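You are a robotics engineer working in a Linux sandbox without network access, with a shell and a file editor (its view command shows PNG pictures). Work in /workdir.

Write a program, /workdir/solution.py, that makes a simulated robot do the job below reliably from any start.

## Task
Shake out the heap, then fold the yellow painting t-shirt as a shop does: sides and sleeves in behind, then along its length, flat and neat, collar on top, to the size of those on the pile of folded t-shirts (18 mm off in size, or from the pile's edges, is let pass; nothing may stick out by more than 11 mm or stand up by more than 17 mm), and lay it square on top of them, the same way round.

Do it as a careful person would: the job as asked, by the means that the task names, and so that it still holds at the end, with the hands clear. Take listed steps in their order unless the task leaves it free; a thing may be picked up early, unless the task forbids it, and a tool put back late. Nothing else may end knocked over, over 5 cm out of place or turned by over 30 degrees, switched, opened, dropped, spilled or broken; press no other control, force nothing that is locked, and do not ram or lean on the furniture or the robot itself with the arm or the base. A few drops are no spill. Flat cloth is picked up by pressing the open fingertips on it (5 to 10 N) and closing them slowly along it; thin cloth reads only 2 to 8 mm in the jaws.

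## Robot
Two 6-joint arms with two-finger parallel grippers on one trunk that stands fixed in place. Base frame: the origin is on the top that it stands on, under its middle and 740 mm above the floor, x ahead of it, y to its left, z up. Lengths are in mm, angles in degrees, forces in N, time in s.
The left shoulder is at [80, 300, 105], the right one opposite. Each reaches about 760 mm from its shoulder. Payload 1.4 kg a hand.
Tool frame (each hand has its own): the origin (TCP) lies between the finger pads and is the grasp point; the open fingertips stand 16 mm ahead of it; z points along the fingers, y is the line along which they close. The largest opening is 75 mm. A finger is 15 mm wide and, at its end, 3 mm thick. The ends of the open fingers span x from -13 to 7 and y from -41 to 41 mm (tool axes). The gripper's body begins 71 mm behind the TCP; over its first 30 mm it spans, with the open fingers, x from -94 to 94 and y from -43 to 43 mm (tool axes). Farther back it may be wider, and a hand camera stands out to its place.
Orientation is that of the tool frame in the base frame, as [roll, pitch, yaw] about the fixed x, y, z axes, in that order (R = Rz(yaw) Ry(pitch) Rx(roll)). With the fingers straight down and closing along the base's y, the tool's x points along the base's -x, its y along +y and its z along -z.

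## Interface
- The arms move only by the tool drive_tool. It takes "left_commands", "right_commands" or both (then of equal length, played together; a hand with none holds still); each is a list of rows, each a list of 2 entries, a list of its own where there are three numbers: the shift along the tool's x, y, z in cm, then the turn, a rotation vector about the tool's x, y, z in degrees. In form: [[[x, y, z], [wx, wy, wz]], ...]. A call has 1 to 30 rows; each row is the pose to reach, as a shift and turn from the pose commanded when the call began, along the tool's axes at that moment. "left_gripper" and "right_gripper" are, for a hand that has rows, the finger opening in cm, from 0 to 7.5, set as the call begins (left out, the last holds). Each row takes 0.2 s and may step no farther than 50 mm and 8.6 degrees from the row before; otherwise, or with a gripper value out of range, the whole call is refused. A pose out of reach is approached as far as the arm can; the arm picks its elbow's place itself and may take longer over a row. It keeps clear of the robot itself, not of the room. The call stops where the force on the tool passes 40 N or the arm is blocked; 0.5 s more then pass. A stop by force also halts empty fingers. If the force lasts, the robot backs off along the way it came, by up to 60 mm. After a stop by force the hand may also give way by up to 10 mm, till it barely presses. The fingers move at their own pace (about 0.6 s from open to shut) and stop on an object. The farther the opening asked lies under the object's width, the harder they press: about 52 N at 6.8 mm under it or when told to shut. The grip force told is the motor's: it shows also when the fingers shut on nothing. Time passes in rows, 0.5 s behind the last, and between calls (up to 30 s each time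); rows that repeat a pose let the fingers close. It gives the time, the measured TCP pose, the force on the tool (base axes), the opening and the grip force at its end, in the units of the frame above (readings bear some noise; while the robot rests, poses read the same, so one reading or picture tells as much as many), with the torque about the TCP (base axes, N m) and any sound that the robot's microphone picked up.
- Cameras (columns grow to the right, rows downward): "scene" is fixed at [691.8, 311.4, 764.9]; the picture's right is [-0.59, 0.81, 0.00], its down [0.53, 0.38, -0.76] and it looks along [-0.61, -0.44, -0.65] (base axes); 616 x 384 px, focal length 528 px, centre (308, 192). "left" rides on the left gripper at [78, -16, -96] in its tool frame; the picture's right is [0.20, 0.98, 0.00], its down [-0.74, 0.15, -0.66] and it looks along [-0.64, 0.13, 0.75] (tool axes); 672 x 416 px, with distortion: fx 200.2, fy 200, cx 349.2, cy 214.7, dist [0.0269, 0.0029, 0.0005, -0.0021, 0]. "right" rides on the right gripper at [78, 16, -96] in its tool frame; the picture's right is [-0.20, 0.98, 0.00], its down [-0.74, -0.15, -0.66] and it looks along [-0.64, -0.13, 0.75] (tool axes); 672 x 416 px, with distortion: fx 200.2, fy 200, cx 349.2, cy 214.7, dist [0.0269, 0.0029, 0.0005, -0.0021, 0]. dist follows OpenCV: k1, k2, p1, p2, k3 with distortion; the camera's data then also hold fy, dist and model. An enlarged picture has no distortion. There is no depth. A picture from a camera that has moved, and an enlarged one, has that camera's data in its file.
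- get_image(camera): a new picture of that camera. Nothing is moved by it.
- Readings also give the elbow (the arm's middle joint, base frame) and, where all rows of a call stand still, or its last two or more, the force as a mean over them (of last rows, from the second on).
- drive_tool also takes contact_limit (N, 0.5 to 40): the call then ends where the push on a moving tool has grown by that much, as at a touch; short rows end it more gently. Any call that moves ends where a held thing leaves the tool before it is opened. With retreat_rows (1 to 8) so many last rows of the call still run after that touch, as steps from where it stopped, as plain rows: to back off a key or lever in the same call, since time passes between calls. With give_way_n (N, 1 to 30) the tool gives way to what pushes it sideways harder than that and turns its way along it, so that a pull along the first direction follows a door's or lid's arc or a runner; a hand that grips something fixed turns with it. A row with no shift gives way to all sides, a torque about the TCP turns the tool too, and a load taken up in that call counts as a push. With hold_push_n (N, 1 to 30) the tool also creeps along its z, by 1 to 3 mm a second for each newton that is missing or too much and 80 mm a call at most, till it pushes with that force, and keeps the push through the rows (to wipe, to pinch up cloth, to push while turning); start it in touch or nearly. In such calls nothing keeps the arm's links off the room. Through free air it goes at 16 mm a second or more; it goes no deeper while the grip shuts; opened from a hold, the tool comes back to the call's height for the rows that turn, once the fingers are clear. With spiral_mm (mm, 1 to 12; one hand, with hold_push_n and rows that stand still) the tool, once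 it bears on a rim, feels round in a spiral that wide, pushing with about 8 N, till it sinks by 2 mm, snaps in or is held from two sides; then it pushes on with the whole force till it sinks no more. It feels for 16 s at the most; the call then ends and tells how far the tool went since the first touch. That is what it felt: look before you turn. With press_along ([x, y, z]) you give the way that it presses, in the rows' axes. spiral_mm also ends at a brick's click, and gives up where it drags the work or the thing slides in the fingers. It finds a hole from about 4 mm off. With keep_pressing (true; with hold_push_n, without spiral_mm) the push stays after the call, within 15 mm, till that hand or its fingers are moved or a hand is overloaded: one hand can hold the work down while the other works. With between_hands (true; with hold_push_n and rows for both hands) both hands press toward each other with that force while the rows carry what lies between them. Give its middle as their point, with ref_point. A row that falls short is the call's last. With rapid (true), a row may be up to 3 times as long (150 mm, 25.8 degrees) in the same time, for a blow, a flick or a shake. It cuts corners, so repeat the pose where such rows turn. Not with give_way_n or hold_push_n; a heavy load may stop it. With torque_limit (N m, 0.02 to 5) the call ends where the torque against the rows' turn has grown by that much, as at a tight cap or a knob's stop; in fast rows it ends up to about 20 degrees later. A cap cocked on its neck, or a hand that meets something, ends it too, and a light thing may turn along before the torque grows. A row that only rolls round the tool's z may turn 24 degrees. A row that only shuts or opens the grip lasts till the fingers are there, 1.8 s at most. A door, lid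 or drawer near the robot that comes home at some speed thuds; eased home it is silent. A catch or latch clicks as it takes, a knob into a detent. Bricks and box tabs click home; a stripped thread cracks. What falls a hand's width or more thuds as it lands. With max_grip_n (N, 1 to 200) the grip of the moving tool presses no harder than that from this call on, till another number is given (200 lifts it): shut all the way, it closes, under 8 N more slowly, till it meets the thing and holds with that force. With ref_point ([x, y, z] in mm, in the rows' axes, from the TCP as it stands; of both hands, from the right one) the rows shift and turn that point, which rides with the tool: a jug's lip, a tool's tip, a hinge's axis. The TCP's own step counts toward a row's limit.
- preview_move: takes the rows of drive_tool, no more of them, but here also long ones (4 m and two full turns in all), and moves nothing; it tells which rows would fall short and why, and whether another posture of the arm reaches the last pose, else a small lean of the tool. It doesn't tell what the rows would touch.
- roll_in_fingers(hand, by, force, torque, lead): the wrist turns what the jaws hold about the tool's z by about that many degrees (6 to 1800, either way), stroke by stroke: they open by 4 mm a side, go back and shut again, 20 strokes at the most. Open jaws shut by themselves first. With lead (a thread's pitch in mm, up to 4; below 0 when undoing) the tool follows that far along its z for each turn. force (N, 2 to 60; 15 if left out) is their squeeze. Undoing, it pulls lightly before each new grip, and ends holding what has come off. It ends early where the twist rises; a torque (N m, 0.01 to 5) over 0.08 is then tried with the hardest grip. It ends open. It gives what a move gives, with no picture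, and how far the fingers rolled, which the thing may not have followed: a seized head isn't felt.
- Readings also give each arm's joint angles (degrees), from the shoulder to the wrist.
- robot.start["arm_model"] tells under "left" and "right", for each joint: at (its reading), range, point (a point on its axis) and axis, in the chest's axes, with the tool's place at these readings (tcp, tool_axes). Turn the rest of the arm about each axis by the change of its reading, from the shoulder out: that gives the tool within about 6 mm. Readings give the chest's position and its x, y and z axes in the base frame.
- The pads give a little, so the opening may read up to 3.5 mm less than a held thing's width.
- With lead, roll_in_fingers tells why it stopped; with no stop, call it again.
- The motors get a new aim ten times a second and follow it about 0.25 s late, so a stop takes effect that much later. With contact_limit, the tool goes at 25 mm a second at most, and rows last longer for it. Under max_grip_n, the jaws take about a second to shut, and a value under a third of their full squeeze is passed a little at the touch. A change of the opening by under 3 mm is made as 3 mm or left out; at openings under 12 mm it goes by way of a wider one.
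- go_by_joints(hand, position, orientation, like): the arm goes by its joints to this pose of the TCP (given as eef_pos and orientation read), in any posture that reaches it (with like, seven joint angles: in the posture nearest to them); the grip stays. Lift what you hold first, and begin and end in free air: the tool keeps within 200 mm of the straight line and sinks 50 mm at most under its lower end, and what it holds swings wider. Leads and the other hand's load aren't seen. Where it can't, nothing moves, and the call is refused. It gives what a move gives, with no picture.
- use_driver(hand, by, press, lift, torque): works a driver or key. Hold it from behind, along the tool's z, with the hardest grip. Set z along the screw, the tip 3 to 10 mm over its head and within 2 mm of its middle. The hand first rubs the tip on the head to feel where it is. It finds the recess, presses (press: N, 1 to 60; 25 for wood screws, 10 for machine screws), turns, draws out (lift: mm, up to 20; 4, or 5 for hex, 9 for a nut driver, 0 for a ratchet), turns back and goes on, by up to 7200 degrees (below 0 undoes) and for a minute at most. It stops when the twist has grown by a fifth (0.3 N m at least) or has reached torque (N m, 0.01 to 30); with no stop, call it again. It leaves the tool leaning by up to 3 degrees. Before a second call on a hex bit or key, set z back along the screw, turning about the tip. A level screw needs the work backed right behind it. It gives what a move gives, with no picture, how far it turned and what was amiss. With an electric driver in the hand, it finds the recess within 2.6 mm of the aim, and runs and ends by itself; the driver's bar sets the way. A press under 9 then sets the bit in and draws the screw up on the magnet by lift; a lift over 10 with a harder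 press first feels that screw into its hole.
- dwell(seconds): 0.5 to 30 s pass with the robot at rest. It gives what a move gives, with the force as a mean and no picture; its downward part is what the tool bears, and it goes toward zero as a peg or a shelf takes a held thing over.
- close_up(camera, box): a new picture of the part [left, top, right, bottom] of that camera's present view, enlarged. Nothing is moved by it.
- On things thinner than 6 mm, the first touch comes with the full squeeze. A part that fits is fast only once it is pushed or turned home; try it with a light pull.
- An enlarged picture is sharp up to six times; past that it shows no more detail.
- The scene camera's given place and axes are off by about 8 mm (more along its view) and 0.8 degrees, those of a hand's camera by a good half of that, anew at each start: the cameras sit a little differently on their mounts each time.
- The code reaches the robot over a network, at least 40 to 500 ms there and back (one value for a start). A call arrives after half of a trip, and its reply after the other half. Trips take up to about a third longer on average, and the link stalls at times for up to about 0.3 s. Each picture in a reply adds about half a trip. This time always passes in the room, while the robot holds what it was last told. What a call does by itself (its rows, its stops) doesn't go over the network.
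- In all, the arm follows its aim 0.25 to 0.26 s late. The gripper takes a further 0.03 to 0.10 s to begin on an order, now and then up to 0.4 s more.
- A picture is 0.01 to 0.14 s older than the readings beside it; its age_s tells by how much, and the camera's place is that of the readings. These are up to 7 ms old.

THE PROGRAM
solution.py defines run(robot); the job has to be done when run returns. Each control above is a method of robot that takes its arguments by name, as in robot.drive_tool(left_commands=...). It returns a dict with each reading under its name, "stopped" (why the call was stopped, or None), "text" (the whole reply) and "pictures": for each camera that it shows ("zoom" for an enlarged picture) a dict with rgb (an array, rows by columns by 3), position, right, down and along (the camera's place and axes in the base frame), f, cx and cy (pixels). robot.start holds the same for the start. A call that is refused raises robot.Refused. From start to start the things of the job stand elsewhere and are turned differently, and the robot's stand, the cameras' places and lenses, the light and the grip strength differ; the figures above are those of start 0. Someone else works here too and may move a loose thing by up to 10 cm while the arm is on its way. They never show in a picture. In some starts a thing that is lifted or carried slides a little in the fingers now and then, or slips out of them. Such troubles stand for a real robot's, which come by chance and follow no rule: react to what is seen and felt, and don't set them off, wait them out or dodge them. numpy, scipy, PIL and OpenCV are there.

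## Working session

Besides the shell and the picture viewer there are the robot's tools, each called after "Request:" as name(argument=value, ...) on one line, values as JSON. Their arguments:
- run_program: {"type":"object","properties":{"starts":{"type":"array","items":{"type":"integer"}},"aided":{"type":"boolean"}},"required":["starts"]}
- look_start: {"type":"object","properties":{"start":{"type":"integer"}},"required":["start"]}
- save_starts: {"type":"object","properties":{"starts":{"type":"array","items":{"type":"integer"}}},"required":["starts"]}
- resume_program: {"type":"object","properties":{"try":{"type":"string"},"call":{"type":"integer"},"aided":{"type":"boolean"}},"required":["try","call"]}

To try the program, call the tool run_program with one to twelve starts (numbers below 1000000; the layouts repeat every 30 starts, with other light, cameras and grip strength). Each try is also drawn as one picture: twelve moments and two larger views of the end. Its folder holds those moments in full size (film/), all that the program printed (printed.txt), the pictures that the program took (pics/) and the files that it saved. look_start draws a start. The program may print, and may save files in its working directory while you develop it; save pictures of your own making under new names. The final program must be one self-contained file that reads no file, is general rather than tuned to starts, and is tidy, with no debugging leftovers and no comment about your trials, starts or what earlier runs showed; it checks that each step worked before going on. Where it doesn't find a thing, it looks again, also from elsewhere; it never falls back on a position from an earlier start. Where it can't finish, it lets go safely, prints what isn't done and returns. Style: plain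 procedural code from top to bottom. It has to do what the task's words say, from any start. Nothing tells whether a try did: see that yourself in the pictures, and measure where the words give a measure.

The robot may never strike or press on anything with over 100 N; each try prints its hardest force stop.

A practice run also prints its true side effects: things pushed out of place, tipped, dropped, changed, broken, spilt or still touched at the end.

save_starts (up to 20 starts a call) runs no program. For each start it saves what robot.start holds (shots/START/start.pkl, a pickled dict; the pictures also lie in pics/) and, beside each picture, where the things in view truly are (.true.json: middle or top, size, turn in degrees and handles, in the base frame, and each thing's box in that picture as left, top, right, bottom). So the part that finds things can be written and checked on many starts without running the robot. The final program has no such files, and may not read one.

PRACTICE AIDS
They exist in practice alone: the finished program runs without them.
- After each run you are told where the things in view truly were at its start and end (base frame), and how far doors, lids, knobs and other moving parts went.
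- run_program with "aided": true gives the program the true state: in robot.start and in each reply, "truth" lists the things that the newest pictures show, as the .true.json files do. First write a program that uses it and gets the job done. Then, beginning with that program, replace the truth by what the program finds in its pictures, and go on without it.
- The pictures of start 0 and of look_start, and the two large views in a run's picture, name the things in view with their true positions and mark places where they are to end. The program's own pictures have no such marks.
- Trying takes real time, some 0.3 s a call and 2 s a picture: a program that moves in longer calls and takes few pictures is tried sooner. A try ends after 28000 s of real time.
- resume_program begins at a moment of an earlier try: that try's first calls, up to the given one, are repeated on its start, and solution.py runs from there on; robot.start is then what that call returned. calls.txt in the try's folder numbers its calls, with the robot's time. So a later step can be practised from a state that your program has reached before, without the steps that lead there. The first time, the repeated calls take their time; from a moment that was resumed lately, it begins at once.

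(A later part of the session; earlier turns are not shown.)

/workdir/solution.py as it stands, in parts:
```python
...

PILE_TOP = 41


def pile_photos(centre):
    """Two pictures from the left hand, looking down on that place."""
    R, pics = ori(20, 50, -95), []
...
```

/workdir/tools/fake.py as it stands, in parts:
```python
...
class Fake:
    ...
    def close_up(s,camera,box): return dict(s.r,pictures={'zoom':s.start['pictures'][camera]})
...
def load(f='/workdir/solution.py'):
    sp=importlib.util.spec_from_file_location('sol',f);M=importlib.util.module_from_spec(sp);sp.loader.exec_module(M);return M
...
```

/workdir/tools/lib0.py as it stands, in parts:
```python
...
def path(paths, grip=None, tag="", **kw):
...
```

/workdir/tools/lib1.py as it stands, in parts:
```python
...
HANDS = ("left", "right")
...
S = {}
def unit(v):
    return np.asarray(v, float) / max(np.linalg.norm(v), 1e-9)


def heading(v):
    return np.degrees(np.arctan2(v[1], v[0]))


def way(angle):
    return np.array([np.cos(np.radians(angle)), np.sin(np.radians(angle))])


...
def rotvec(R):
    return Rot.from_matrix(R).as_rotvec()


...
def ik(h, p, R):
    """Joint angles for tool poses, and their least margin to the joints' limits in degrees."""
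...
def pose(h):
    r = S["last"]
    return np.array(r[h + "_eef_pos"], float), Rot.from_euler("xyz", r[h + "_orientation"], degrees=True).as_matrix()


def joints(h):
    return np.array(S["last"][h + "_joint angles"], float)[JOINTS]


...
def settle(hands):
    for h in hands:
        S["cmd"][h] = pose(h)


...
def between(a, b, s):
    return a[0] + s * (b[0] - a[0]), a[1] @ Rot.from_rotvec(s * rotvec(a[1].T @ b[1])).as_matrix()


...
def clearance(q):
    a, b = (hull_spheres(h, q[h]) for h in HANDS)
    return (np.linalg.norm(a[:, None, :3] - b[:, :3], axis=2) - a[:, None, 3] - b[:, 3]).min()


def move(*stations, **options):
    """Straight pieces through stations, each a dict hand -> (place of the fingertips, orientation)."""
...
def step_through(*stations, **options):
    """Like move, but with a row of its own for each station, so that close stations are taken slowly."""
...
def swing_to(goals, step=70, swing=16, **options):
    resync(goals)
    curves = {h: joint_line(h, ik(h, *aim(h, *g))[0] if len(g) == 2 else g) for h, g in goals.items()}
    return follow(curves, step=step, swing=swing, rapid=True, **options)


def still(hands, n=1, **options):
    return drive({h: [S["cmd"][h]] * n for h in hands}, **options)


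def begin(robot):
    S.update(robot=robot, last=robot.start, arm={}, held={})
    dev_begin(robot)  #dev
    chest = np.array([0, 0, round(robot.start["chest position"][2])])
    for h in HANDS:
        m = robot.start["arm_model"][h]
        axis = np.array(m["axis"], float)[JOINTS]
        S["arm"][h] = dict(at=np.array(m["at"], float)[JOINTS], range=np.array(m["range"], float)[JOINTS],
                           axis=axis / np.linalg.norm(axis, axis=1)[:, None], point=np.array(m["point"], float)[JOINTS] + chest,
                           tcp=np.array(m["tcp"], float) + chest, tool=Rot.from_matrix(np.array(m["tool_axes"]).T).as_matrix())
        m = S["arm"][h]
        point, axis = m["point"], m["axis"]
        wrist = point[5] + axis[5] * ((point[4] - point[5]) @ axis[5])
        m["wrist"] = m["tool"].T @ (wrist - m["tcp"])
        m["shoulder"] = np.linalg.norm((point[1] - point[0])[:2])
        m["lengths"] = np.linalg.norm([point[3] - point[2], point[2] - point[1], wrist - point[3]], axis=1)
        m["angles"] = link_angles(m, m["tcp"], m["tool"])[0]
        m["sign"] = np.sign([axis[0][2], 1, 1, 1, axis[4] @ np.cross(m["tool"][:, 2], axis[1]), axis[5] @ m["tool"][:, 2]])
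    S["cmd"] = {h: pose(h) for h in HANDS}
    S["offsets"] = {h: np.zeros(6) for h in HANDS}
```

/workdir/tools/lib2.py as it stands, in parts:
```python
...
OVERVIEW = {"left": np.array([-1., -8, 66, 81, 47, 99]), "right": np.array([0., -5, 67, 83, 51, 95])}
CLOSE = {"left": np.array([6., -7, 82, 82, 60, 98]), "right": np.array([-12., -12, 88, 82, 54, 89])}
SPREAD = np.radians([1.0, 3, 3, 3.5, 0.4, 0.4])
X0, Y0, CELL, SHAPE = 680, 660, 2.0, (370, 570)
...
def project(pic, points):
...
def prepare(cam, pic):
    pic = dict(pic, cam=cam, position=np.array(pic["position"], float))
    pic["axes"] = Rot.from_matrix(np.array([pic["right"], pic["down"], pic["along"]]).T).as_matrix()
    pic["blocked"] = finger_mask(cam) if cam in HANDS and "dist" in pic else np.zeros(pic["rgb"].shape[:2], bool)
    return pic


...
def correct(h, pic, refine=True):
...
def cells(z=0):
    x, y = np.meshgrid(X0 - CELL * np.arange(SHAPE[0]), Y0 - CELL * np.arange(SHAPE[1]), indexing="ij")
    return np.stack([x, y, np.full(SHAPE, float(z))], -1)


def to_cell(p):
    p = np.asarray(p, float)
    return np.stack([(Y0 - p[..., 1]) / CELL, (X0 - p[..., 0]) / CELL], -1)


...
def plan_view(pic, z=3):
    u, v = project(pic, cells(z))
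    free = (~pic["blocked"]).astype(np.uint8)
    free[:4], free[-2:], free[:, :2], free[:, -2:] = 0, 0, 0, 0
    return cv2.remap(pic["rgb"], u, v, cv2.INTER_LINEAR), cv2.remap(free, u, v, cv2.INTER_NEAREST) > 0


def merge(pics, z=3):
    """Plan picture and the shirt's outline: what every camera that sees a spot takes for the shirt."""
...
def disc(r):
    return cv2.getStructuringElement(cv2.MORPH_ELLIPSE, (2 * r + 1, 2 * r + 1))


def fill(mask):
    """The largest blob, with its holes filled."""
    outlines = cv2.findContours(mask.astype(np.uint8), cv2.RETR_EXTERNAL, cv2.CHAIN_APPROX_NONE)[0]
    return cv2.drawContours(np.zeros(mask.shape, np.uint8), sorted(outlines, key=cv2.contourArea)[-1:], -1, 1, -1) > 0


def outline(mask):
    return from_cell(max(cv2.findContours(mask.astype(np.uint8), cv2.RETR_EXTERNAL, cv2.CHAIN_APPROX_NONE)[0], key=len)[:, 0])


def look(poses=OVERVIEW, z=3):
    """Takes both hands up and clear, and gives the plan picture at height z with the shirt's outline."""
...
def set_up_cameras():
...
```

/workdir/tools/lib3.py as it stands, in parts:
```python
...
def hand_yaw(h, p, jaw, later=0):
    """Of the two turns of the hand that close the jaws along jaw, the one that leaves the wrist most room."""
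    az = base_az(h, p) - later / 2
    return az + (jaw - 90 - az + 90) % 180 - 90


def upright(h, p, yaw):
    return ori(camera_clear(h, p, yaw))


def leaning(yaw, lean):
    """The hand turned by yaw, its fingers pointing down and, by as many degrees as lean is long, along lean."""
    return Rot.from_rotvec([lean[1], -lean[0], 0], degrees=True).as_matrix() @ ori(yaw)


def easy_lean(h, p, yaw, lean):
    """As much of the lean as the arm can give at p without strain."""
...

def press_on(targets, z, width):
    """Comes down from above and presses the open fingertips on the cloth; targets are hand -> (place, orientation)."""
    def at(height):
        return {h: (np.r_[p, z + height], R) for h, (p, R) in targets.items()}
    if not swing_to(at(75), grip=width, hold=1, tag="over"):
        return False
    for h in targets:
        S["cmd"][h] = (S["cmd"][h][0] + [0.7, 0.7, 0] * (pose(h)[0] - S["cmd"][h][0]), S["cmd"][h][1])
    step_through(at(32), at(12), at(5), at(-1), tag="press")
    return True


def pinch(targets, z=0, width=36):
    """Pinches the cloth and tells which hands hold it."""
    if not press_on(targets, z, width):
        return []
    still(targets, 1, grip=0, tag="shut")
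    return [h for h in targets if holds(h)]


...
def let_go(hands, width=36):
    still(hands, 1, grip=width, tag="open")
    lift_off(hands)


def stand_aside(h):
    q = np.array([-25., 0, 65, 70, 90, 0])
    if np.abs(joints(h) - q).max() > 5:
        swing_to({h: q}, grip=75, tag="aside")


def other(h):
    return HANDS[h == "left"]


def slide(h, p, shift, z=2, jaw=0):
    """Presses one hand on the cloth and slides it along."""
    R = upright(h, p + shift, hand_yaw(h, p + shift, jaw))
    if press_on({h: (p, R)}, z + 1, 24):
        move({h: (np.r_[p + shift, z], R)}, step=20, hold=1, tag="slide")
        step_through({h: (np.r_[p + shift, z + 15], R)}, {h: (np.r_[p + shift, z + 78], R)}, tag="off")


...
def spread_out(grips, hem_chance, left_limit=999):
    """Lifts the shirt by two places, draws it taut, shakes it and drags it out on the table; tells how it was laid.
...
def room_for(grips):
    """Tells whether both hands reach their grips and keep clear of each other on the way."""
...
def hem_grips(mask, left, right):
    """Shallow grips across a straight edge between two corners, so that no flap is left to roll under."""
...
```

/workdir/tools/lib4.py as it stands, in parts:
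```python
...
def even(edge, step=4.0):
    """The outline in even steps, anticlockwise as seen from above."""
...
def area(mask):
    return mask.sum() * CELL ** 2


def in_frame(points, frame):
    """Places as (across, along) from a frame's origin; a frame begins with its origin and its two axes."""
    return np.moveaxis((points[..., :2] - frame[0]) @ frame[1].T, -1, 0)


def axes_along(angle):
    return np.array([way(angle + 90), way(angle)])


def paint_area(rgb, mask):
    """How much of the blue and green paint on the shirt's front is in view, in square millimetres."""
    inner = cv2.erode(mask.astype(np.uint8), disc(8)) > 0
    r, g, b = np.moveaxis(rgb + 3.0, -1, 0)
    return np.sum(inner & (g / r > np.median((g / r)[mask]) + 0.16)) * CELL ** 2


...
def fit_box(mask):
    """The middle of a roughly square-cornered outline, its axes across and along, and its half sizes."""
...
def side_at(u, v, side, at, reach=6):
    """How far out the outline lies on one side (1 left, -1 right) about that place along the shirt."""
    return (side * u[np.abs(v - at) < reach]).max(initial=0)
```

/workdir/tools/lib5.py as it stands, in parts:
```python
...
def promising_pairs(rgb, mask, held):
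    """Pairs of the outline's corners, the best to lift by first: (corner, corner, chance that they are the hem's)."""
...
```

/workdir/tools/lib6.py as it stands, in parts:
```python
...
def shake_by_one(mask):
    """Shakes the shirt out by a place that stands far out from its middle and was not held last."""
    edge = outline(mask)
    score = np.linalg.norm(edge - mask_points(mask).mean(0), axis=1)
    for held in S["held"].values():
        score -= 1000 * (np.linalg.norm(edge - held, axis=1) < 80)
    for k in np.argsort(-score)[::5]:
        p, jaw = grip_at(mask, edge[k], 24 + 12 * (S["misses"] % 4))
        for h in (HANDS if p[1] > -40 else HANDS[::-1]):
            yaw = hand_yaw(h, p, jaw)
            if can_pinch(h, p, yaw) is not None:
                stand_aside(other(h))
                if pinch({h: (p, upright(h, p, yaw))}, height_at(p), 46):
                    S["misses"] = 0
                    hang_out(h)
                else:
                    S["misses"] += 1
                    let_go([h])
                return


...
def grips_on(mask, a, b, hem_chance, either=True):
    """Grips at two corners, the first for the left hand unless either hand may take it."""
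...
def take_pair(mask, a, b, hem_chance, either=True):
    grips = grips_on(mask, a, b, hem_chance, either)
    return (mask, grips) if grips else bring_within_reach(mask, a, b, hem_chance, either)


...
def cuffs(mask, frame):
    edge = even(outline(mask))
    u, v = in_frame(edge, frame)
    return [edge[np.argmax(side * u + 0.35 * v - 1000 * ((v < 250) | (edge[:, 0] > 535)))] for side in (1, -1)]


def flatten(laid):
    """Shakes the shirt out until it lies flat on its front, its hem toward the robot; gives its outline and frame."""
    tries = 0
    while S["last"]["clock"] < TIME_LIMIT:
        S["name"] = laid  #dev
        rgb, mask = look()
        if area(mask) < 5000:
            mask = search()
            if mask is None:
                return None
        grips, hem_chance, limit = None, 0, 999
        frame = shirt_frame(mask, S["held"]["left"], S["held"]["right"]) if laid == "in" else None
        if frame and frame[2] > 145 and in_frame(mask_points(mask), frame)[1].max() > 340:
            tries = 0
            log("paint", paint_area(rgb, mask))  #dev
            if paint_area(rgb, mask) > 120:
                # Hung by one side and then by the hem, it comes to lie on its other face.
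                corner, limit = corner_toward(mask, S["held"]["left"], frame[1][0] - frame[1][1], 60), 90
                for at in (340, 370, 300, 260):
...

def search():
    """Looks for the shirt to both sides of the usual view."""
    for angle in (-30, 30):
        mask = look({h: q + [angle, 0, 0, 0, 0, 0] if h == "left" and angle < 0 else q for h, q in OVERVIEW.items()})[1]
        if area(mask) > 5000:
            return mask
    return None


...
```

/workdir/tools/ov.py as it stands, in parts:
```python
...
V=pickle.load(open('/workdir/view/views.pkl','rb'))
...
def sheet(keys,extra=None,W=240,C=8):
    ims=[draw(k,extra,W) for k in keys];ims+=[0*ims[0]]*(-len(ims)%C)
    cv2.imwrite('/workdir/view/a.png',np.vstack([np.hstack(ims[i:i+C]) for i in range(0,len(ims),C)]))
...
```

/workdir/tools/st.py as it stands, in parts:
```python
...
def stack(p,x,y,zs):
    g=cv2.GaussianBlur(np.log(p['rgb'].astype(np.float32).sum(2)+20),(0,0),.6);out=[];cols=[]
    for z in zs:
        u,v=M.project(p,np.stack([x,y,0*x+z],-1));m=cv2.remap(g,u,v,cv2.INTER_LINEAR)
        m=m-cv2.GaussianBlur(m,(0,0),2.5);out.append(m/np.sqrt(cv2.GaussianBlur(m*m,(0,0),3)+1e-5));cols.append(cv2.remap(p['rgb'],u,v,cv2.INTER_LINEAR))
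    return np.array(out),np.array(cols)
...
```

```bash
cd /workdir; python - <<'F'
s=open('tools/lib6.py').read()
s=s[:s.index('def search():')].rstrip('\n')+'\n'
s=s.replace('''        rgb, mask = look()
        if area(mask) < 5000:
            mask = search()
            if mask is None:
                return None
''','''        for poses in (OVERVIEW, CLOSE, LEFTWARD):
            rgb, mask = look(poses)
            if area(mask) > 5000:
                break
        else:
            return None
''').replace('upright(h, p, yaw))}, height_at(p), 46)','upright(h, p, yaw))}, width=46)')
open('tools/lib6.py','w').write(s)
s=open('tools/lib2.py').read()
s=s.replace('SPREAD = np','LEFTWARD = dict(OVERVIEW, left=np.array([-76., -11, 87, 82, 65, 104]))\nSPREAD = np')
open('tools/lib2.py','w').write(s)
s=open('tools/lib3.py').read()
s=s.replace('''def press_on(''','''def support(p):
    """The height of what lies under that place: the pile or the table."""
    return PILE_TOP * np.all(np.abs(in_frame(p, S["pile"])) < S["pile"][2] + 15)


def press_on(''').replace('np.r_[p, z + height], R) for','np.r_[p, support(p) + z + height], R) for')
s=s.replace('''    if press_on({h: (p, R)}, z + 1, 24):
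''','''    if press_on({h: (p, R)}, z + 1, 24):
        z += support(p)
''')
open('tools/lib3.py','w').write(s)
s=open('tools/lib1.py').read()
s=s.replace('S = {}\n','PILE_TOP = 41\nTIME_LIMIT = 1500\nTIME_LIMIT = 400  #dev\nS = {}\n').replace('arm={}, held={})','arm={}, held={}, misses=0, polished=0)')
open('tools/lib1.py','w').write(s)
F
cat > tools/lib7.py <<'F'


# ---------------------------------------------------------------- folding

HEM_X = 62


def turn_over(h, p, jaw, shift):
    """Pinches the cloth's edge at p and turns it over in an arc that ends shift farther on."""
    yaw = hand_yaw(h, p + shift / 2, jaw)
    start = upright(h, p, yaw)
    if not pinch({h: (p, start)}, width=34):
        let_go([h])
        return False
    onward, radius = unit(shift), np.linalg.norm(shift) / 2
    end = easy_lean(h, np.r_[p + shift, 16], yaw, -25 * onward)
    arc = [{h: (np.r_[p + shift * (1 - np.cos(a)) / 2, 16 * a / np.pi + 0.75 * radius * np.sin(a)], between((p, start), (p, end), a / np.pi)[1])}
           for a in np.linspace(0, np.pi, 9)[1:]]
    arrived = move(*arc, step=25, swing=7, tag="arc")
    if not arrived:
        let_go([h])
        return True
    still([h], 1, grip=24, tag="open")
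    move({h: (np.r_[p + shift + 28 * onward, 22], end)}, {h: (np.r_[p + shift + 40 * onward, 90], end)}, step=35, tag="off")
    return True


def flip_in(h, frame, out, at, fold, rise=0):
    """Turns the edge that lies at (out, at) inward over a fold that far from the shirt's middle."""
    origin, (across, along) = frame[:2]
    outward = across if h == "left" else -across
    stand_aside(other(h))
    for bite in (6, 13, 20):
        log("flip", h, "out", round(out), "at", round(at), "fold", round(fold), "bite", bite)  #dev
        if turn_over(h, origin + (out - bite) * outward + at * along, heading(across), 2 * (fold - out + bite) * outward + rise * along):
            return True
    return False


def collar_frame(mask, frame):
    """The frame from the middle of the hem through the middle of the collar, and the length up to the collar's points."""
    edge = even(outline(mask), 2)
    u, v = in_frame(edge, frame)
    hem, middle = np.median(v[(np.abs(u) < 60) & (v < 200)]), 0
    for _ in range(2):
        points = [np.argmax(v - 1000 * (np.abs(u - middle - s * 58) > 42)) for s in (1, -1)]
        middle = u[points].mean()
    left, right = (side_at(u, v, s, hem + 80) for s in (1, -1))
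    origin = frame[0] + [(left - right) / 2 * (left + right < 225), hem] @ frame[1]
    along = edge[points].mean(0) - origin
    return origin, axes_along(heading(along)), np.linalg.norm(along)


def fold_body(mask, frame, fold):
    """Turns in the body's sides and draws the shirt clear of the table's edge; gives the new outline and frame, and whether it went well."""
    u, v = in_frame(even(outline(mask), 2), frame)
    for h, s in zip(HANDS, (1, -1)):
        flip_in(h, frame, side_at(u, v, s, 62), 62, fold)
    origin, axes = frame[:2]
    h = "right" if origin[1] > -20 else "left"
    stand_aside(other(h))
    slide(h, origin + 70 * axes[1], (HEM_X - origin[0]) * axes[1])
    for attempt in range(2):
        S["name"] = "body"  #dev
        mask = look(z=8)[1]
        frame = collar_frame(mask, frame)
        u, v = in_frame(even(outline(mask), 2), frame)
        out = {h: (side_at(u, v, s, 65, 65), s) for h, s in zip(HANDS, (1, -1))}
        sprung = [h for h in HANDS if out[h][0] > fold + 20]
        log("body", np.int32(frame[0]), round(heading(frame[1][1])), "len", round(frame[2]), [[round(side_at(u, v, s, at)) for at in range(10, 260, 40)] for s in (1, -1)], sprung)  #dev
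        if frame[2] < 458 - 3 * S["polished"] or (sprung and attempt):
            return mask, frame, False
        if not sprung:
            return mask, frame, True
        for h in sprung:
            at = np.clip(v[np.argmax(out[h][1] * u - 1000 * (v > 110))], 55, 90)
            flip_in(h, frame, side_at(u, v, out[h][1], at), at, fold - 6)


def fold_sleeves(mask, frame, half_width):
    """Turns in both sleeves, the second so as to make up the width; gives the new outline."""
    fold = half_width
    for h, s in zip(HANDS, (1, -1)):
        for attempt in range(2):
            edge = even(outline(mask), 2)
            u, v = in_frame(edge, frame)
            k = np.argmax(np.where((v > 250) & (v < 430) & (edge[:, 0] < 532), s * u + 0.2 * (v - 330), -999))
            if s * u[k] < 150:
                break
            flip_in(h, frame, s * u[k], v[k], fold + 5, 15)
            S["name"] = "sleeve" if h == "left" else "sides"  #dev
            mask = look(OVERVIEW if h == "left" else CLOSE, 13)[1]
        u, v = in_frame(even(outline(mask), 2), frame)
        reached = [side_at(u, v, s, at) for at in range(240, 421, 30)]
        log("sleeve", h, round(fold), np.int32(reached))  #dev
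        fold = np.clip(2 * half_width - np.mean(reached), half_width - 7, half_width + 7)
    return mask


def standing_out(mask, box):
    """How far the outline stands out over the box's sides and over its ends."""
    return np.abs(in_frame(outline(mask), box)).max(1) - box[2]


def upper_box(mask, frame):
    """The box round that half of the narrowed shirt which comes to lie on top."""
    return fit_box(mask & (in_frame(cells(), frame)[1] > 205))


def shoulder_grips(mask, box):
    centre, axes, half = box
    u, v = in_frame(even(outline(mask), 2), box)
    at = min(half[1] - 45, 525 - centre[0])
    grips = {h: (centre + [s * (side_at(u, v, s, at) - 8), at] @ axes, heading(axes[0])) for h, s in zip(HANDS, (1, -1))}
    return grips if room_for(grips) else None


def fold_length(mask, box, wanted):
    """Takes the narrowed shirt by its shoulders, draws it up and away, and lays the collar end back over the hem."""
    centre, (across, along), half = box
    u, v = in_frame(even(outline(mask), 2), box)
    hem = np.median(v[(np.abs(u) < 60) & (v < -150)])
    length, apart, angle = half[1] - hem, np.clip(half[0] - 22, 78, 88), heading(along)

    def hands(x, z, lean, run=(1, 0)):
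        """Both hands on the shoulders, leaning apart so that they have room; run is the way that the cloth runs into them."""
        middle = centre + (x - centre[0]) / along[0] * along
        return {h: (np.r_[middle + s * apart * across + s * skew * run[0] * along, z + s * skew * run[1]],
                    leaning(angle - 90 * s, lean * along - 26 * s * across)) for h, s in zip(HANDS, (1, -1))}
    for bite in (8, 16, 24):
        left, right = (side_at(v, u, 1, s * apart, 8) - bite for s in (1, -1))
        held, skew = (left + right) / 2, (left - right) / 2
        x = (centre + held * along)[0]
        if len(pinch({h: (p[:2], R) for h, (p, R) in hands(x, 0, 0).items()}, 2, 34)) == 2:
            break
        let_go(HANDS)
    else:
        return False
    top, reach, held = 222, 585, held - hem
    end = reach + top - 121 + 2 * (length - held - wanted)
    log("length", round(length), "held", round(held), "skew", round(skew), "end", round(end))  #dev
    ok = move(hands(x + 3, 40, 8), hands(reach - 15, 130, 20, (0.5, 0.8)), hands(reach, top, 28, (0, 1)), step=28, hold=1, tag="raise")
    ok = ok and move(hands(end + top - 15, top, 28, (0, 1)), hands(end + 0.65 * top, 0.8 * top, 28, (-0.4, 0.9)),
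                     hands(end + 0.3 * top, 0.45 * top, 28, (-0.9, 0.4)), hands(end + 15, 55, 28, (-1, 0)), hands(end, 28, 28, (-1, 0)), step=28, tag="over")
    if not ok:
        let_go(HANDS)
        return False
    still(HANDS, 1, grip=24, tag="open")
    move(hands(end - 28, 30, 25), hands(end - 32, 100, 15), step=35, tag="off")
    return True


# ---------------------------------------------------------------- the pile

def photo_from(place, points, weights):
    """A picture from the left hand with its camera at that place, turned so as to see the points as well as it can."""
    pic = S["mount"]
    angles = np.stack(np.meshgrid(np.arange(-20, 61, 10), np.arange(114, 155, 8), np.arange(-130, -59, 10)), -1).reshape(-1, 3)
    R = Rot.from_euler("ZYZ", angles, degrees=True).as_matrix()
    q, margin = ik("left", place - R @ pic["position"], R)
    u, v = project(pic, (points - place) @ R + pic["position"])
    hidden = cv2.dilate(np.pad(pic["blocked"][1:-1, 1:-1], 1, constant_values=True).astype(np.uint8), disc(12))
    seen = hidden[np.clip(v, 0, 415).astype(int), np.clip(u, 0, 671).astype(int)] == 0
    score = (seen - np.hypot(u - pic["cx"], v - pic["cy"]) / 1500) @ weights / weights.sum() - 10 * (margin < 5) - 10 * (q[:, 0] > 30)
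    swing_to({"left": q[np.argmax(score)]}, grip=75, hold=2, tag="pile")
    return photo("left")


def pile_photos(box):
    """Two pictures from right above opposite corners of the pile, so that each of its sides is seen edge-on."""
    centre, axes, half = box
    steps = np.stack(np.meshgrid(*[np.linspace(-1, 1, 7)] * 2), -1).reshape(-1, 2)
    points = np.c_[centre + (steps * (half + 20)) @ axes, np.full(len(steps), PILE_TOP)]
    return [photo_from(np.r_[centre + s * (half - 5) @ axes, 400], points, 0.25 + ((s * steps).max(1) > 0.6)) for s in (-1, 1)]


def footprint(pics, is_it, z):
    """The outline of a thing of one colour whose underside lies at that height."""
    yes, no = np.zeros(SHAPE, bool), np.zeros(SHAPE, bool)
    for pic in pics:
        rgb, free = plan_view(pic, z)
        own = fill(cv2.morphologyEx(np.uint8(is_it(rgb.astype(float)) & free), cv2.MORPH_CLOSE, disc(2)))
        yes, no = yes | own, no | (free & ~own)
    return fill(yes & ~no)


def corner_reach(mask, box):
    """How far the outline reaches, across and along, near each of the box's corners."""
    u, v = in_frame(even(outline(mask), 2), box)
    return np.array([(side_at(u, v, su, sv * (box[2][1] - 48), 14), side_at(v, u, sv, su * (box[2][0] - 45), 14)) for su, sv in CORNERS])


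CORNERS = np.array([(1, 1), (-1, 1), (1, -1), (-1, -1)])


def find_pile():
    """Measures the top shirt of the pile, first where it was seen last, else all over the table's left half."""
    stand_aside("right")
    boxes = [S["pile"]] if "pile" in S else []
    boxes += [(np.array([340., y]), axes_along(0), np.array([110., 120])) for y in (400, 560, 250)]
    for attempt in range(6):
        if not boxes:
            break
        box = boxes.pop(0)
        pics = pile_photos(box)
        mask = footprint(pics, is_red, PILE_TOP - 12)
        if area(mask) < 8000:
            continue
        found = fit_box(mask)
        dev_pile(pics, found)  #dev
        if np.linalg.norm(found[0] - box[0]) < (30 if "pile" in S else 90) and area(mask) > 35000:
            S.update(pile=found, pile_seen_from=box, pile_reach=corner_reach(mask, found))
            S["pile_edge"] = found[0][1] - found[2] @ np.abs(found[1][:, 1])
            return True
        boxes.insert(0, (found[0], found[1], box[2]))
    return False


def drag_on(box):
    """Takes the folded shirt by the middle of its left edge and draws it up onto the pile, steering it like a trailer."""
    centre, (across, _), half = box
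    out, side, trail = half[0] - 17, S["pile"][1][0], 184
    start, end = centre + out * across, S["pile"][0] + (out + 4) * side

    def grip(p, direction, z):
        return {"left": (np.r_[p, z], leaning(heading(direction) - 90, -15 * direction))}
    if not pinch({"left": (start, grip(start, across, 0)["left"][1])}, 5, 50):
        let_go(["left"])
        return False
    a, b = start - trail * across, end - trail * side
    k = np.linalg.norm(b - a) / 3
    knots = np.array([a, a + k * across, b - k * side, b])
    stations = [grip(start + 5 * across, across, 45 + support(start))]
    for s in np.linspace(0, 1, 15)[1:]:
        direction = unit(np.array([(1 - s) ** 2, 2 * s * (1 - s), s * s]) @ np.diff(knots, axis=0))
        p = np.array([(1 - s) ** 3, 3 * s * (1 - s) ** 2, 3 * s * s * (1 - s), s ** 3]) @ knots + trail * direction
        stations.append(grip(p, direction, np.interp(np.linalg.norm(end - p), [0, 15, 60, 170, 250, 380], [55, 70, 95, 130, 130, 70])))
    if not move(*stations, step=24, hold=1, tag="drag"):
        let_go(["left"])
        return False
    still(["left"], 1, grip=44, tag="open")
    move(grip(end + 6 * side, side, 90), grip(end + 10 * side, side, 150), step=30, tag="off")
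    return True


def look_on_pile():
    """The outline of the shirt on the pile, and by how much it reaches past the pile near each corner."""
    pics = pile_photos(S["pile_seen_from"])
    mask = footprint(pics, is_yellow, PILE_TOP + 6)
    errors = corner_reach(mask, S["pile"]) - S["pile_reach"] if area(mask) > 5000 else np.full((4, 2), -999)
    dev_on_pile(pics, mask, errors)  #dev
    return mask, errors


def pat(places):
    """Presses the folded shirt down at these places, given across and along from the pile's middle."""
    centre, axes, _ = S["pile"]
    for n, place in enumerate(places):
        p = centre + place @ axes
        R = upright("left", p, hand_yaw("left", p, heading(axes[0])))
        if n == 0:
            swing_to({"left": (np.r_[p, PILE_TOP + 80], R)}, grip=36, tag="over")
        step_through(*[{"left": (np.r_[p, PILE_TOP + z], R)} for z in (62, 62, 30, 14, 6, 3, 3, 20, 62)], tag="pat")
        tr()  #dev


def settle_on_pile():
    """Strokes out the corners that fall short, pats the fold flat and gives how far off the shirt then lies (under 1 is fine)."""
    centre, axes, half = S["pile"]
    S["name"] = "dragged"  #dev
    mask, errors = look_on_pile()
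    if np.abs(errors).max() > 60:
        return 9
    for corner, reach, error in zip(CORNERS, S["pile_reach"], errors):
        if corner[1] < 0 and error.min() < -12:
            shift = (corner * np.clip(-error, 0, 35)) @ axes
            log("nudge", corner, shift.round())  #dev
            slide("left", centre + (corner * (reach + error - 32)) @ axes, shift, 8, heading(shift) + 90)
    left, right = S["pile_reach"][:2] + errors[:2] - [42, 20]
    pat([left, (left + right * [-1, 1]) / 2, right * [-1, 1], np.array([half[0] - 40, 0])])
    S["name"] = "patted"  #dev
    mask, errors = look_on_pile()
    box = fit_box(mask)
    return max(np.abs(errors).max() / 17, 2 * np.abs(box[2] - half).max() / 16, standing_out(mask, box).max() / 11)


# ---------------------------------------------------------------- the job

def fold_once(laid, leeway):
    """One go at shaking out and folding; gives the folded shirt's box, or else None and how the shirt now lies."""
    half = S["pile"][2]
    flat = flatten(laid)
    if not flat:
        return None, "lost"
    mask, frame, ok = fold_body(*flat, half[0] - 11)
    if not ok:
        S["polished"] += 1
        grips = take_pair(mask, *cuffs(mask, frame), 0)[1]
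        return None, spread_out(grips, 0) if grips else "heap"
    mask = fold_sleeves(mask, frame, half[0] - 3)
    box = upper_box(mask, frame)
    log("STRIP", np.int32(box[0]), round(heading(box[1][1])), np.int32(2 * box[2]), standing_out(mask, box).round())  #dev
    if abs(2 * box[2][0] + 6 - 2 * half[0]) > 14 * leeway or standing_out(mask, box)[0] > 11 * leeway:
        grips = shoulder_grips(mask, box)
        laid = spread_out(grips, 0) if grips else "heap"
        return None, "top" if laid == "out" else laid
    if not fold_length(mask, box, 2 * half[1] - 2):
        return None, "heap"
    S["name"] = "length"  #dev
    rgb, mask = look(CLOSE, 15)
    box = fit_box(mask)
    log("PACKET", np.int32(box[0]), round(heading(box[1][1])), np.int32(2 * box[2]), standing_out(mask, box).round(), paint_area(rgb, mask))  #dev
    if 2 * np.abs(box[2] - half).max() > 16 * leeway or standing_out(mask, box).max() > 12 * leeway:
        return None, "heap"
    return box, "folded"


def run(robot):
    begin(robot)
    set_up_cameras()
    if not find_pile():
        print("Not done: the pile of folded t-shirts was not found.")
        return
    laid = "heap"
    while laid != "lost":
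        try:
            box, laid = fold_once(laid, 1.4)
            if box and find_pile():
                drag_on(box)
                log("RESULT", settle_on_pile(), S["last"]["clock"])
                if S["last"]["clock"] > 290:
                    break
                laid, S["held"], S["polished"] = "heap", {}, 0
                shake_by_one(look(LEFTWARD, 45)[1])
        except (robot.Refused, ValueError, TypeError, IndexError):
            import traceback  #dev
            log(traceback.format_exc())  #dev
            settle(HANDS)
            let_go(HANDS)
            laid = "heap"
    log("END", S["last"]["clock"], time.strftime("%X"))  #dev
F
cat > tools/dev.py <<'F'


import time, pickle, os


def log(*a):
    with open("log.txt", "a") as f:
        print(*a, file=f)


def start_no():
    return int(os.getcwd().split("start")[-1].split("_")[0])


def dev_begin(robot):
    S.update(t0=time.time(), name="x")
    if "arm_model" not in robot.start:
        robot.start["arm_model"] = pickle.load(open("/workdir/shots/%d/start.pkl" % (start_no() % 30), "rb"))["arm_model"]


def show(tag=""):
    r = S["last"]
    s = "%s t=%.1f/%.0f" % (tag, r["clock"], time.time() - S["t0"])
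    for h in HANDS:
        p, R = pose(h)
        if np.abs(p - S.get("p" + h, 0)).max() > .8 or abs(r[h + "_opening"] - S.get("o" + h, 0)) > .8:
            s += " | %s %s e%s/%.0f tilt%.0f F%s o%.1f g%.0f" % (h[0], p.round().astype(int), (S["cmd"][h][0] - p).round().astype(int), np.degrees(np.linalg.norm(rotvec(S["cmd"][h][1].T @ R))), np.degrees(np.arccos(-R[2, 2])), np.round(r[h + "_ft_force"]).astype(int), r[h + "_opening"], r[h + "_finger_force"])
        S["p" + h], S["o" + h] = p, r[h + "_opening"]
    s += " c%.0f" % clearance({h: joints(h) for h in HANDS})
    log(s, "STOP " + str(r["stopped"]) if r["stopped"] else "")
    extra = [l for l in r["text"].splitlines() if not l.startswith(("stops so far", "left_", "right_", "left joints", "right joints", "clock", "chest", "truth"))]
    if extra:
        log("     NOTE", " ".join(extra)[:300])


def truth(name="yellow"):
    t = [x for x in S["last"].get("truth") or [] if name in x["name"]]
    return t[0] if t else None


def tr():
    t = truth()
    if t is not None:
        log("   T", np.int32(t["own_corners"]).tolist(), np.int32(t["neck"]).tolist(), t["lies_open"], t["top_z"])


def keep(name, thing):
    S["n"] = S.get("n", 0) + 1
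    pickle.dump(thing, open("%02d_%s.pkl" % (S["n"], name), "wb"))


def zoom_at(pic, box, z=15):
    h = pic["cam"]
    x, y = np.meshgrid(box[:2], box[2:])
    u, v = project(pic, np.c_[x.ravel(), y.ravel(), [z] * 4])
    rect = [int(max(u.min(), 0)), int(max(v.min(), 0)), int(min(u.max(), 672)), int(min(v.max(), 416))]
    return correct(h, prepare(h, S["robot"].close_up(camera=h, box=rect)["pictures"]["zoom"]), False)


def dev_look(pics, z):
    name = S["name"]
    rgb, mask = merge(pics, z)
    keep(name, (pics, S["last"].get("truth"), dict(S["held"])))
    if name in ("sides", "length") and hasattr(S["robot"], "__dict__") and not S.get("dry"):
        box = (50, 580, -190, 110) if name == "sides" else (180, 520, -200, 120)
        pickle.dump(([zoom_at(p, box) for p in pics], box, z, pics), open("%02d_st_%s.pkl" % (S["n"], name), "wb"))
    cv2.imwrite("%02d_%s.png" % (S["n"], name), rgb[20:350, 150:550, ::-1])
    log("VIEW", S["n"], name, "area %.2f" % (area(mask) / 175000), "t", S["last"]["clock"])
    tr()


def dev_pile(pics, box):
    t = truth("red")
    keep("pile", (pics, S["last"].get("truth"), box))
    log("PILE", box[0].round(), round(heading(box[1][1]), 1), 2 * box[2].round(1), "true", t and (t["centre"], t["yaw"] - 90))


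def dev_on_pile(pics, mask, errors):
    keep(S["name"], (pics, S["last"].get("truth"), S["pile"], S["pile_reach"]))
    c = S["pile"][0]
    rgb, free = plan_view(pics[0], 58)
    box = (c + (CORNERS[[0, 1, 3, 2]] * S["pile"][2]) @ S["pile"][1])
    cv2.polylines(rgb, [np.int32(np.round(to_cell(box)))], True, (0, 0, 255), 1)
    if area(mask) > 5000:
        cv2.polylines(rgb, [np.int32(to_cell(outline(mask)))], True, (255, 255, 255), 1)
        b = fit_box(mask)
        log("ONPILE", S["name"], np.int32(errors).tolist(), "size", np.int32(2 * b[2]), "off", np.int32(in_frame(b[0], S["pile"])), round(heading(b[1][1]) - heading(S["pile"][1][1]), 1), "out", standing_out(mask, b).round())
    cv2.imwrite("%02d_%s.png" % (S["n"], S["name"]), cv2.getRectSubPix(rgb[..., ::-1].copy(), (220, 181), tuple(map(float, to_cell(c)))))
    tr()
    t, r = truth(), truth("red")
    if t and r:
        log("   TC", np.int32(in_frame(np.array(t["corners"]), (np.array(r["centre"][:2]), axes_along(r["yaw"] - 90))).T).tolist(), "red", r["centre"], r["yaw"] - 90, "top", t["top_z"])
F
cat > mk.sh <<'F'
cd /workdir; cat tools/lib1.py tools/lib2.py tools/lib3.py tools/lib4.py tools/lib5.py tools/lib6.py tools/lib7.py tools/dev.py > solution.py
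F
sh mk.sh
cat > tools/dry.py <<'F'
"""dry run of the whole job with recorded or drawn pictures"""
import sys,os,pickle,numpy as np,cv2,glob
sys.path.insert(0,'/workdir/tools');import fake
n=sys.argv[1];os.makedirs(f'/tmp/f_start{n}',exist_ok=True);os.chdir(f'/tmp/f_start{n}');os.system('rm -f *')
M=fake.load();F=fake.Fake(M,int(n)%30);M.S['dry']=1
def L(f):
    d=pickle.load(open('/workdir/runs/'+f+'.pkl','rb'));return (d[3],None) if 'st_' in f else (d[0],d[2])
G=lambda p:[f.split('runs/')[1][:-4] for f in sorted(glob.glob('/workdir/runs/'+p))]
seq=(sys.argv[2:] and sum([G(a) for a in sys.argv[2:]],[]) or [])+G('021_start29/0[1-6]*.pkl')+['021_start29/06_body','021_start29/06_body','021_start29/07_st_sides','021_start29/09_st_length']
state=dict(k=0);c,ang=pickle.load(open('/tmp/piles.pkl','rb'))[int(n)%30]
p0,R0=np.array(F.start['left_eef_pos']),M.Rot.from_euler('xyz',F.start['left_orientation'],degrees=True).as_matrix()
def photo(h):
    q=M.joints(h)
    for Q in (M.OVERVIEW,M.CLOSE):
        if np.abs(q-Q[h]).max()<5 and np.abs(M.joints('right')-Q['right']).max()<5:
            k=state['k'];state['k']+=h=='right';pics,held=L(seq[min(k,len(seq)-1)])
            if held: M.S['held']=held
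            if h=='left': M.log('## picture',seq[min(k,len(seq)-1)])
            return pics[h=='right']
    pic=M.prepare(h,F.start['pictures'][h]);p,R=M.pose(h)
    pic=dict(pic,position=p+R@R0.T@(pic['position']-p0),axes=R@R0.T@pic['axes'],rgb=np.full((416,672,3),150,np.uint8))
    if h=='left':
        yellow=M.S.get('dragged')
        t=np.linspace(-1,1,20);e=np.vstack([np.c_[t,0*t+1],np.c_[0*t+1,-t],np.c_[-t,0*t-1],np.c_[0*t-1,t]])*([107.5,122] if not yellow else [100,106])
        u,v=M.project(pic,np.c_[c+e@[M.way(ang+90),M.way(ang)],np.full(80,57 if yellow else 32)])
        cv2.fillPoly(pic['rgb'],[np.int32(np.round(np.c_[u,v]))],(220,170,60) if yellow else (190,70,60))
    return pic
M.photo=photo
d=M.drag_on
def drag(*a): r=d(*a);M.S['dragged']=1;return r
M.drag_on=drag
so=M.spread_out
def spread(g,*a):
    r=so(g,*a);k=seq[min(state['k'],len(seq)-1)].split('_')[-1];return k if k in('in','out') else 'out' if k=='side' else r
M.spread_out=spread
M.run(F);print(n,'clock',F.r['clock'],c,ang)
F
time python tools/dry.py 29; grep -vE "^(over|press|shut|open|off|lift|up|stretch|high|shake|look|aside|calib|   T) " /tmp/f_start29/log.txt | cut -c1-200 | head -90
```

```text
29 clock 413.5999999999998 [334.0, 375.0] 16.0
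offsets left [ 1.1  0.  -0.7 -1.8  0.4  0.6]
offsets right [-0.5  0.7  0.2 -0.4  0.2 -0.1]
pile t=11.0/0 | l [277 374 316] e[0 0 0]/0 tilt42 F[-1  0  0] o75.0 g0 c458 
pile t=13.2/0 | l [480 565 291] e[0 0 0]/0 tilt42 F[-1  0  0] o75.0 g0 c555 
PILE [334. 375.] 15.8 [216.4 245. ] true ([334.0, 375.0, 31.0], 16.0)
## picture 021_start29/01_heap
VIEW 2 heap area 0.16 t 15.6
lay t=32.8/1 | l [320 160  26] e[0 0 0]/0 tilt1 F[-1  0  0] o4.0 g0 c432 
## picture 021_start29/02_one
VIEW 3 one area 0.33 t 37.60000000000001
grips 0.0 {'left': ([306, 166], -59), 'right': ([320, -166], 53)}
half 209 out -16
lay t=55.4/1 | l [490 192  41] e[0 0 0]/0 tilt1 F[-1  0  0] o4.0 g0 | r [ 490 -225   41] e[0 0 0]/0 tilt1 F[-1  0  0] o4.0 g0 c253 
down t=56.4/1 | l [505 192  24] e[0 0 0]/0 tilt1 F[-1  0  0] o4.0 g0 | r [ 505 -225   24] e[0 0 0]/0 tilt1 F[-1  0  0] o4.0 g0 c253 
## picture 021_start29/03_out
VIEW 4 out area 0.47 t 60.800000000000026
shift [ 388. -116.] [  0. 140.]
slide t=70.4/2 | r [388  24  18] e[0 0 0]/0 tilt1 F[-1  0  0] o24.0 g0 c275 
## picture 021_start29/04_out
VIEW 5 out area 0.55 t 75.00000000000004
grips 0.0 {'left': ([486, 129], -173), 'right': ([281, -151], 68)}
half 188 out 0
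lay t=93.2/2 | l [490 188  41] e[0 0 0]/0 tilt1 F[-1  0  0] o4.0 g0 | r [ 490 -188   41] e[0 0 0]/0 tilt1 F[-1  0  0] o4.0 g0 c232 
down t=94.2/2 | l [505 188  24] e[0 0 0]/0 tilt1 F[-1  0  0] o4.0 g0 | r [ 505 -188   24] e[0 0 0]/0 tilt1 F[-1  0  0] o4.0 g0 c232 
## picture 021_start29/05_in
VIEW 6 in area 0.93 t 99.20000000000005
paint 0.0
flaws [164 167 172 173] [70 84] x0 123 457 0.2 3 [ 0.8 -0.4  0.3  0.1  0.2  0.3]
flip left out 167 at 62 fold 97 bite 6
arc t=108.8/2 | l [183 -17  31] e[0 0 0]/0 tilt20 F[-1  0  0] o4.0 g0 c170 
flip right out 162 at 62 fold 97 bite 6
arc t=121.2/3 | r [186 -77  31] e[0 0 0]/0 tilt25 F[-1  0  0] o4.0 g0 c236 
slide t=132.6/3 | l [132 -48  18] e[0 0 0]/0 tilt1 F[-1  0  0] o24.0 g0 c124 
## picture 021_start29/06_body
VIEW 7 body area 0.75 t 137.40000000000006
body [ 83 -43] -1 len 475 [[105, 108, 112, 116, 121, 125, 132], [98, 100, 102, 102, 105, 105, 120]] []
flip left out 240 at 334 fold 110 bite 6
arc t=148.2/3 | l [426 -62  31] e[0 0 0]/0 tilt21 F[-1  0  0] o4.0 g0 c256 
## picture 021_start29/06_body
VIEW 8 sleeve area 0.74 t 153.00000000000006
flip left out 240 at 331 fold 110 bite 6
arc t=163.8/3 | l [424 -62  31] e[0 0 0]/0 tilt21 F[-1  0  0] o4.0 g0 c255 
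## picture 021_start29/06_body
VIEW 9 sleeve area 0.74 t 168.60000000000005
sleeve left 105 [129 182 219 240 218 192 163]
flip right out 220 at 354 fold 103 bite 6
arc t=179.2/3 | r [449 -35  31] e[0 0 0]/0 tilt19 F[-1  0  0] o4.0 g0 c335 
## picture 021_start29/07_st_sides
VIEW 10 sides area 0.56 t 184.00000000000006
sleeve right 98 [102  98  94  91  88  82  82]
STRIP [418 -32] 1 [210 261] [ 12. 206.]
length 464 held 448 skew -6 end 232
raise t=192.8/3 | l [575  62 228] e[0 0 0]/0 tilt43 F[-1  0  0] o4.0 g0 | r [ 579 -118  240] e[0 0 0]/0 tilt43 F[-1  0  0] o4.0 g0 c79 
## picture 021_start29/09_st_length
VIEW 11 length area 0.28 t 202.80000000000007
PACKET [344 -30] -1 [222 231] [ 9. 10.] 632.0
pile t=206.8/3 | l [287 330 316] e[0 0 0]/0 tilt42 F[-1  0  0] o75.0 g0 c475 
pile t=209.0/3 | l [445 552 285] e[0 0 0]/0 tilt42 F[-1  0  0] o75.0 g0 c553 
PILE [334. 375.] 16.0 [215.6 245.6] true ([334.0, 375.0, 31.0], 16.0)
drag t=219.8/3 | l [306 473  70] e[0 0 0]/0 tilt14 F[-1  0  0] o4.0 g0 c541 
pile t=224.8/4 | l [287 330 316] e[0 0 0]/0 tilt42 F[-1  0  0] o75.0 g0 c475 
pile t=227.0/4 | l [445 552 285] e[0 0 0]/0 tilt42 F[-1  0  0] o75.0 g0 c553 
ONPILE dragged [[-7, -15], [-7, -16], [-7, -16], [-7, -16]] size [200 212] off [0 0] -0.0 out [1. 0.]
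   TC [[-337, -100], [-191, -76], [-221, -260], [-353, -262]] red [334.0, 375.0, 31.0] 16.0 top 128.0
nudge [ 1 -1] [-18.   3.]
slide t=232.6/4 | l [227 423  65] e[0 0 0]/0 tilt1 F[-1  0  0] o24.0 g0 c512 
nudge [-1 -1] [-14. -12.]
slide t=238.6/4 | l [269 278  65] e[0 0 0]/0 tilt1 F[-1  0  0] o24.0 g0 c463 
pat t=244.2/4 | l [400 454 119] e[0 0 0]/0 tilt1 F[-1  0  0] o36.0 g0 c535 
pat t=247.0/4 | l [416 399 119] e[0 0 0]/0 tilt1 F[-1  0  0] o36.0 g0 c528 
pat t=249.8/4 | l [432 343 119] e[0 0 0]/0 tilt1 F[-1  0  0] o36.0 g0 c521 
pat t=253.0/4 | l [315 440 119] e[0 0 0]/0 tilt1 F[-1  0  0] o36.0 g0 c529 
pile t=255.4/4 | l [287 330 316] e[0 0 0]/0 tilt42 F[-1  0  0] o75.0 g0 c475 
pile t=257.6/4 | l [445 552 285] e[0 0 0]/0 tilt42 F[-1  0  0] o75.0 g0 c553 
ONPILE patted [[-7, -15], [-7, -16], [-7, -16], [-7, -16]] size [200 212] off [0 0] -0.0 out [1. 0.]
   TC [[-337, -100], [-191, -76], [-221, -260], [-353, -262]] red [334.0, 375.0, 31.0] 16.0 top 128.0
RESULT 2.0655505146430553 257.6000000000001
VIEW 15 patted area 0.27 t 260.00000000000006
lay t=277.6/4 | r [ 320 -280   26] e[0 0 0]/0 tilt0 F[-1  0  0] o4.0 g0 c507 
## picture 021_start29/09_st_length
VIEW 16 heap area 0.29 t 282.4000000000001
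grips 0.0 {'left': ([442, 65], -132), 'right': ([261, -115], 57)}
half 198 out -5
lay t=302.8/4 | l [490 193  41] e[0 0 0]/0 tilt1 F[-1  0  0] o4.0 g0 | r [ 490 -203   41] e[0 0 0]/0 tilt1 F[-1  0  0] o4.0 g0 c288 
down t=303.8/4 | l [505 193  24] e[0 0 0]/0 tilt1 F[-1  0  0] o4.0 g0 | r [ 505 -203   24] e[0 0 0]/0 tilt1 F[-1  0  0] o4.0 g0 c288 
## picture 021_start29/09_st_length
VIEW 17 out area 0.29 t 308.40000000000003
grips 0.0 {'left': ([442, 65], -42), 'right': ([443, -136], 128)}
half 199 out -6
lay t=329.4/5 | l [490 193  41] e[0 0 0]/0 tilt1 F[-1  0  0] o4.0 g0 | r [ 490 -205   41] e[0 0 0]/0 tilt1 F[-1  0  0] o4.0 g0 c242 
real	0m10.057s
user	0m9.487s
sys	0m0.661s
```

```bash
cd /workdir; python - <<'F'
s=open('tools/lib7.py').read()
a=s.index('def collar_frame');b=s.index('def fold_body')
s=s[:a]+'''def centre_line(mask, frame):
    """The frame from the hem along the middle of the waist, the cuffs and the collar, and the length up to the collar's points."""
    edge = even(outline(mask), 2)
    u, v = in_frame(edge, frame)
    hem, middle = np.median(v[(np.abs(u) < 60) & (v < 200)]), 0
    for _ in range(2):
        collar = [np.argmax(v - 1000 * (np.abs(u - middle - s * 58) > 42)) for s in (1, -1)]
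        middle = u[collar].mean()
    at = [hem + 80, hem + 220, hem + 350, v[collar].mean()]
    sides = np.array([[side_at(u, v, s, place, reach) for s in (1, -1)] for place, reach in zip(at, (6, 6, 80))])
    middles = np.r_[sides @ [0.5, -0.5] * (sides.sum(1) < [228, 290, 999]), middle]
    slope, offset = np.polyfit(at, middles, 1)
    return frame[0] + [offset + slope * hem, hem] @ frame[1], axes_along(heading(frame[1][1] + slope * frame[1][0])), at[-1] - hem


'''+s[b:]
s=s.replace('collar_frame','centre_line')
open('tools/lib7.py','w').write(s)
F
sh mk.sh; python tools/dry.py 32 '021_start32/0[3-8]*.pkl'; grep -E "^(##|grips|shift|half|down|body|flip|Trace|  File|.*Error|flaws|paint)" /tmp/f_start32/log.txt | cut -c1-200 | head -40
cat > /tmp/hg.py <<'F'
import sys;sys.path.insert(0,'/workdir/tools')
from ov import *
import fake,os
os.makedirs('/tmp/f_start0',exist_ok=True);os.chdir('/tmp/f_start0')
M.begin(fake.Fake(M,0))
res={}
for k,d in V.items():
    if not k.endswith(('out','side','far')) or not d['held'] or len(d['held'])<2 or d['mask'].sum()*4<30000: continue
    a,b,hc=M.promising_pairs(d['rgb'],d['mask'],d['held'])[0]
    if hc>.3:
        g=M.grips_on(d['mask'],a,b,hc);l,r=(a,b) if a[1]>b[1] else (b,a)
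        res[k]=(g,bool(M.hem_grips(d['mask'],l,r) or M.hem_grips(d['mask'],r,l)))
def extra(im,d,k):
    g,ok=res[k]
    for p,j in (g or {}).values(): cv2.line(im,tuple(np.int32(M.to_cell(p-18*M.way(j)))),tuple(np.int32(M.to_cell(p+18*M.way(j)))),(0,160,0) if ok else (255,0,255),3)
sheet(list(res),extra,W=240,C=8)
F
python /tmp/hg.py
```

```text
32 clock 400.5999999999997 [346.0, 387.0] -4.0
## picture 021_start32/03_out
grips 0.73 {'left': ([229, 221], -8), 'right': ([184, -43], -8)}
half 208 out 0
down t=38.2/2 | l [505 208  24] e[0 0 0]/0 tilt2 F[0 0 0] o4.0 g0 | r [ 505 -208   24] e[0 0 0]/0 tilt2 F[-1  0  0] o4.0 g0 c226 
## picture 021_start32/04_in
paint 1060.0
grips 0 {'left': ([127, 102], -49), 'right': ([475, 89], 133)}
half 188 out -98
down t=63.6/2 | l [504  91  24] e[0 0 0]/0 tilt8 F[0 0 0] o4.0 g0 | r [ 505 -286   24] e[0 0 0]/0 tilt2 F[-1  0  0] o4.0 g0 c217 
## picture 021_start32/05_side
## picture 021_start32/06_out
shift [304.  90.] [-45. -77.]
## picture 021_start32/07_out
grips 0.63 {'left': ([246, 148], -39), 'right': ([499, 132], 135)}
half 193 in -15
down t=129.8/5 | l [167 178  24] e[0 0 0]/0 tilt1 F[0 0 0] o4.0 g0 | r [ 167 -208   24] e[0 0 0]/0 tilt3 F[-1  0  0] o4.0 g0 c248 
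## picture 021_start32/08_out
shift [366.   6.] [  0. -80.]
## picture 021_start29/01_heap
## picture 021_start29/02_one
grips 0.0 {'left': ([306, 166], -59), 'right': ([320, -166], 53)}
half 209 out 0
down t=188.8/8 | l [505 209  24] e[0 0 0]/0 tilt2 F[0 0 0] o4.0 g0 | r [ 505 -209   24] e[0 0 0]/0 tilt2 F[-1  0  0] o4.0 g0 c242 
## picture 021_start29/03_out
## picture 021_start29/04_out
grips 0.48 {'left': ([282, 159], -2), 'right': ([257, -146], -2)}
half 207 out 0
down t=237.0/9 | l [505 207  24] e[0 0 0]/0 tilt2 F[0 0 0] o4.0 g0 | r [ 505 -207   24] e[0 0 0]/0 tilt2 F[-1  0  0] o4.0 g0 c224 
## picture 021_start29/05_in
paint 0.0
flaws [164 167 172 173] [70 84] x0 123 457 0.2 3 [ 0.8 -0.4  0.3  0.1  0.2  0.3]
flip left out 167 at 62 fold 97 bite 6
flip right out 162 at 62 fold 97 bite 6
## picture 021_start29/06_body
body [ 83 -35] -1 len 475 [[98, 101, 106, 110, 115, 119, 126], [106, 107, 109, 108, 111, 111, 125]] []
flip left out 235 at 332 fold 110 bite 6
## picture 021_start29/06_body
flip left out 235 at 330 fold 110 bite 6
## picture 021_start29/06_body
flip right out 225 at 356 fold 103 bite 6
```

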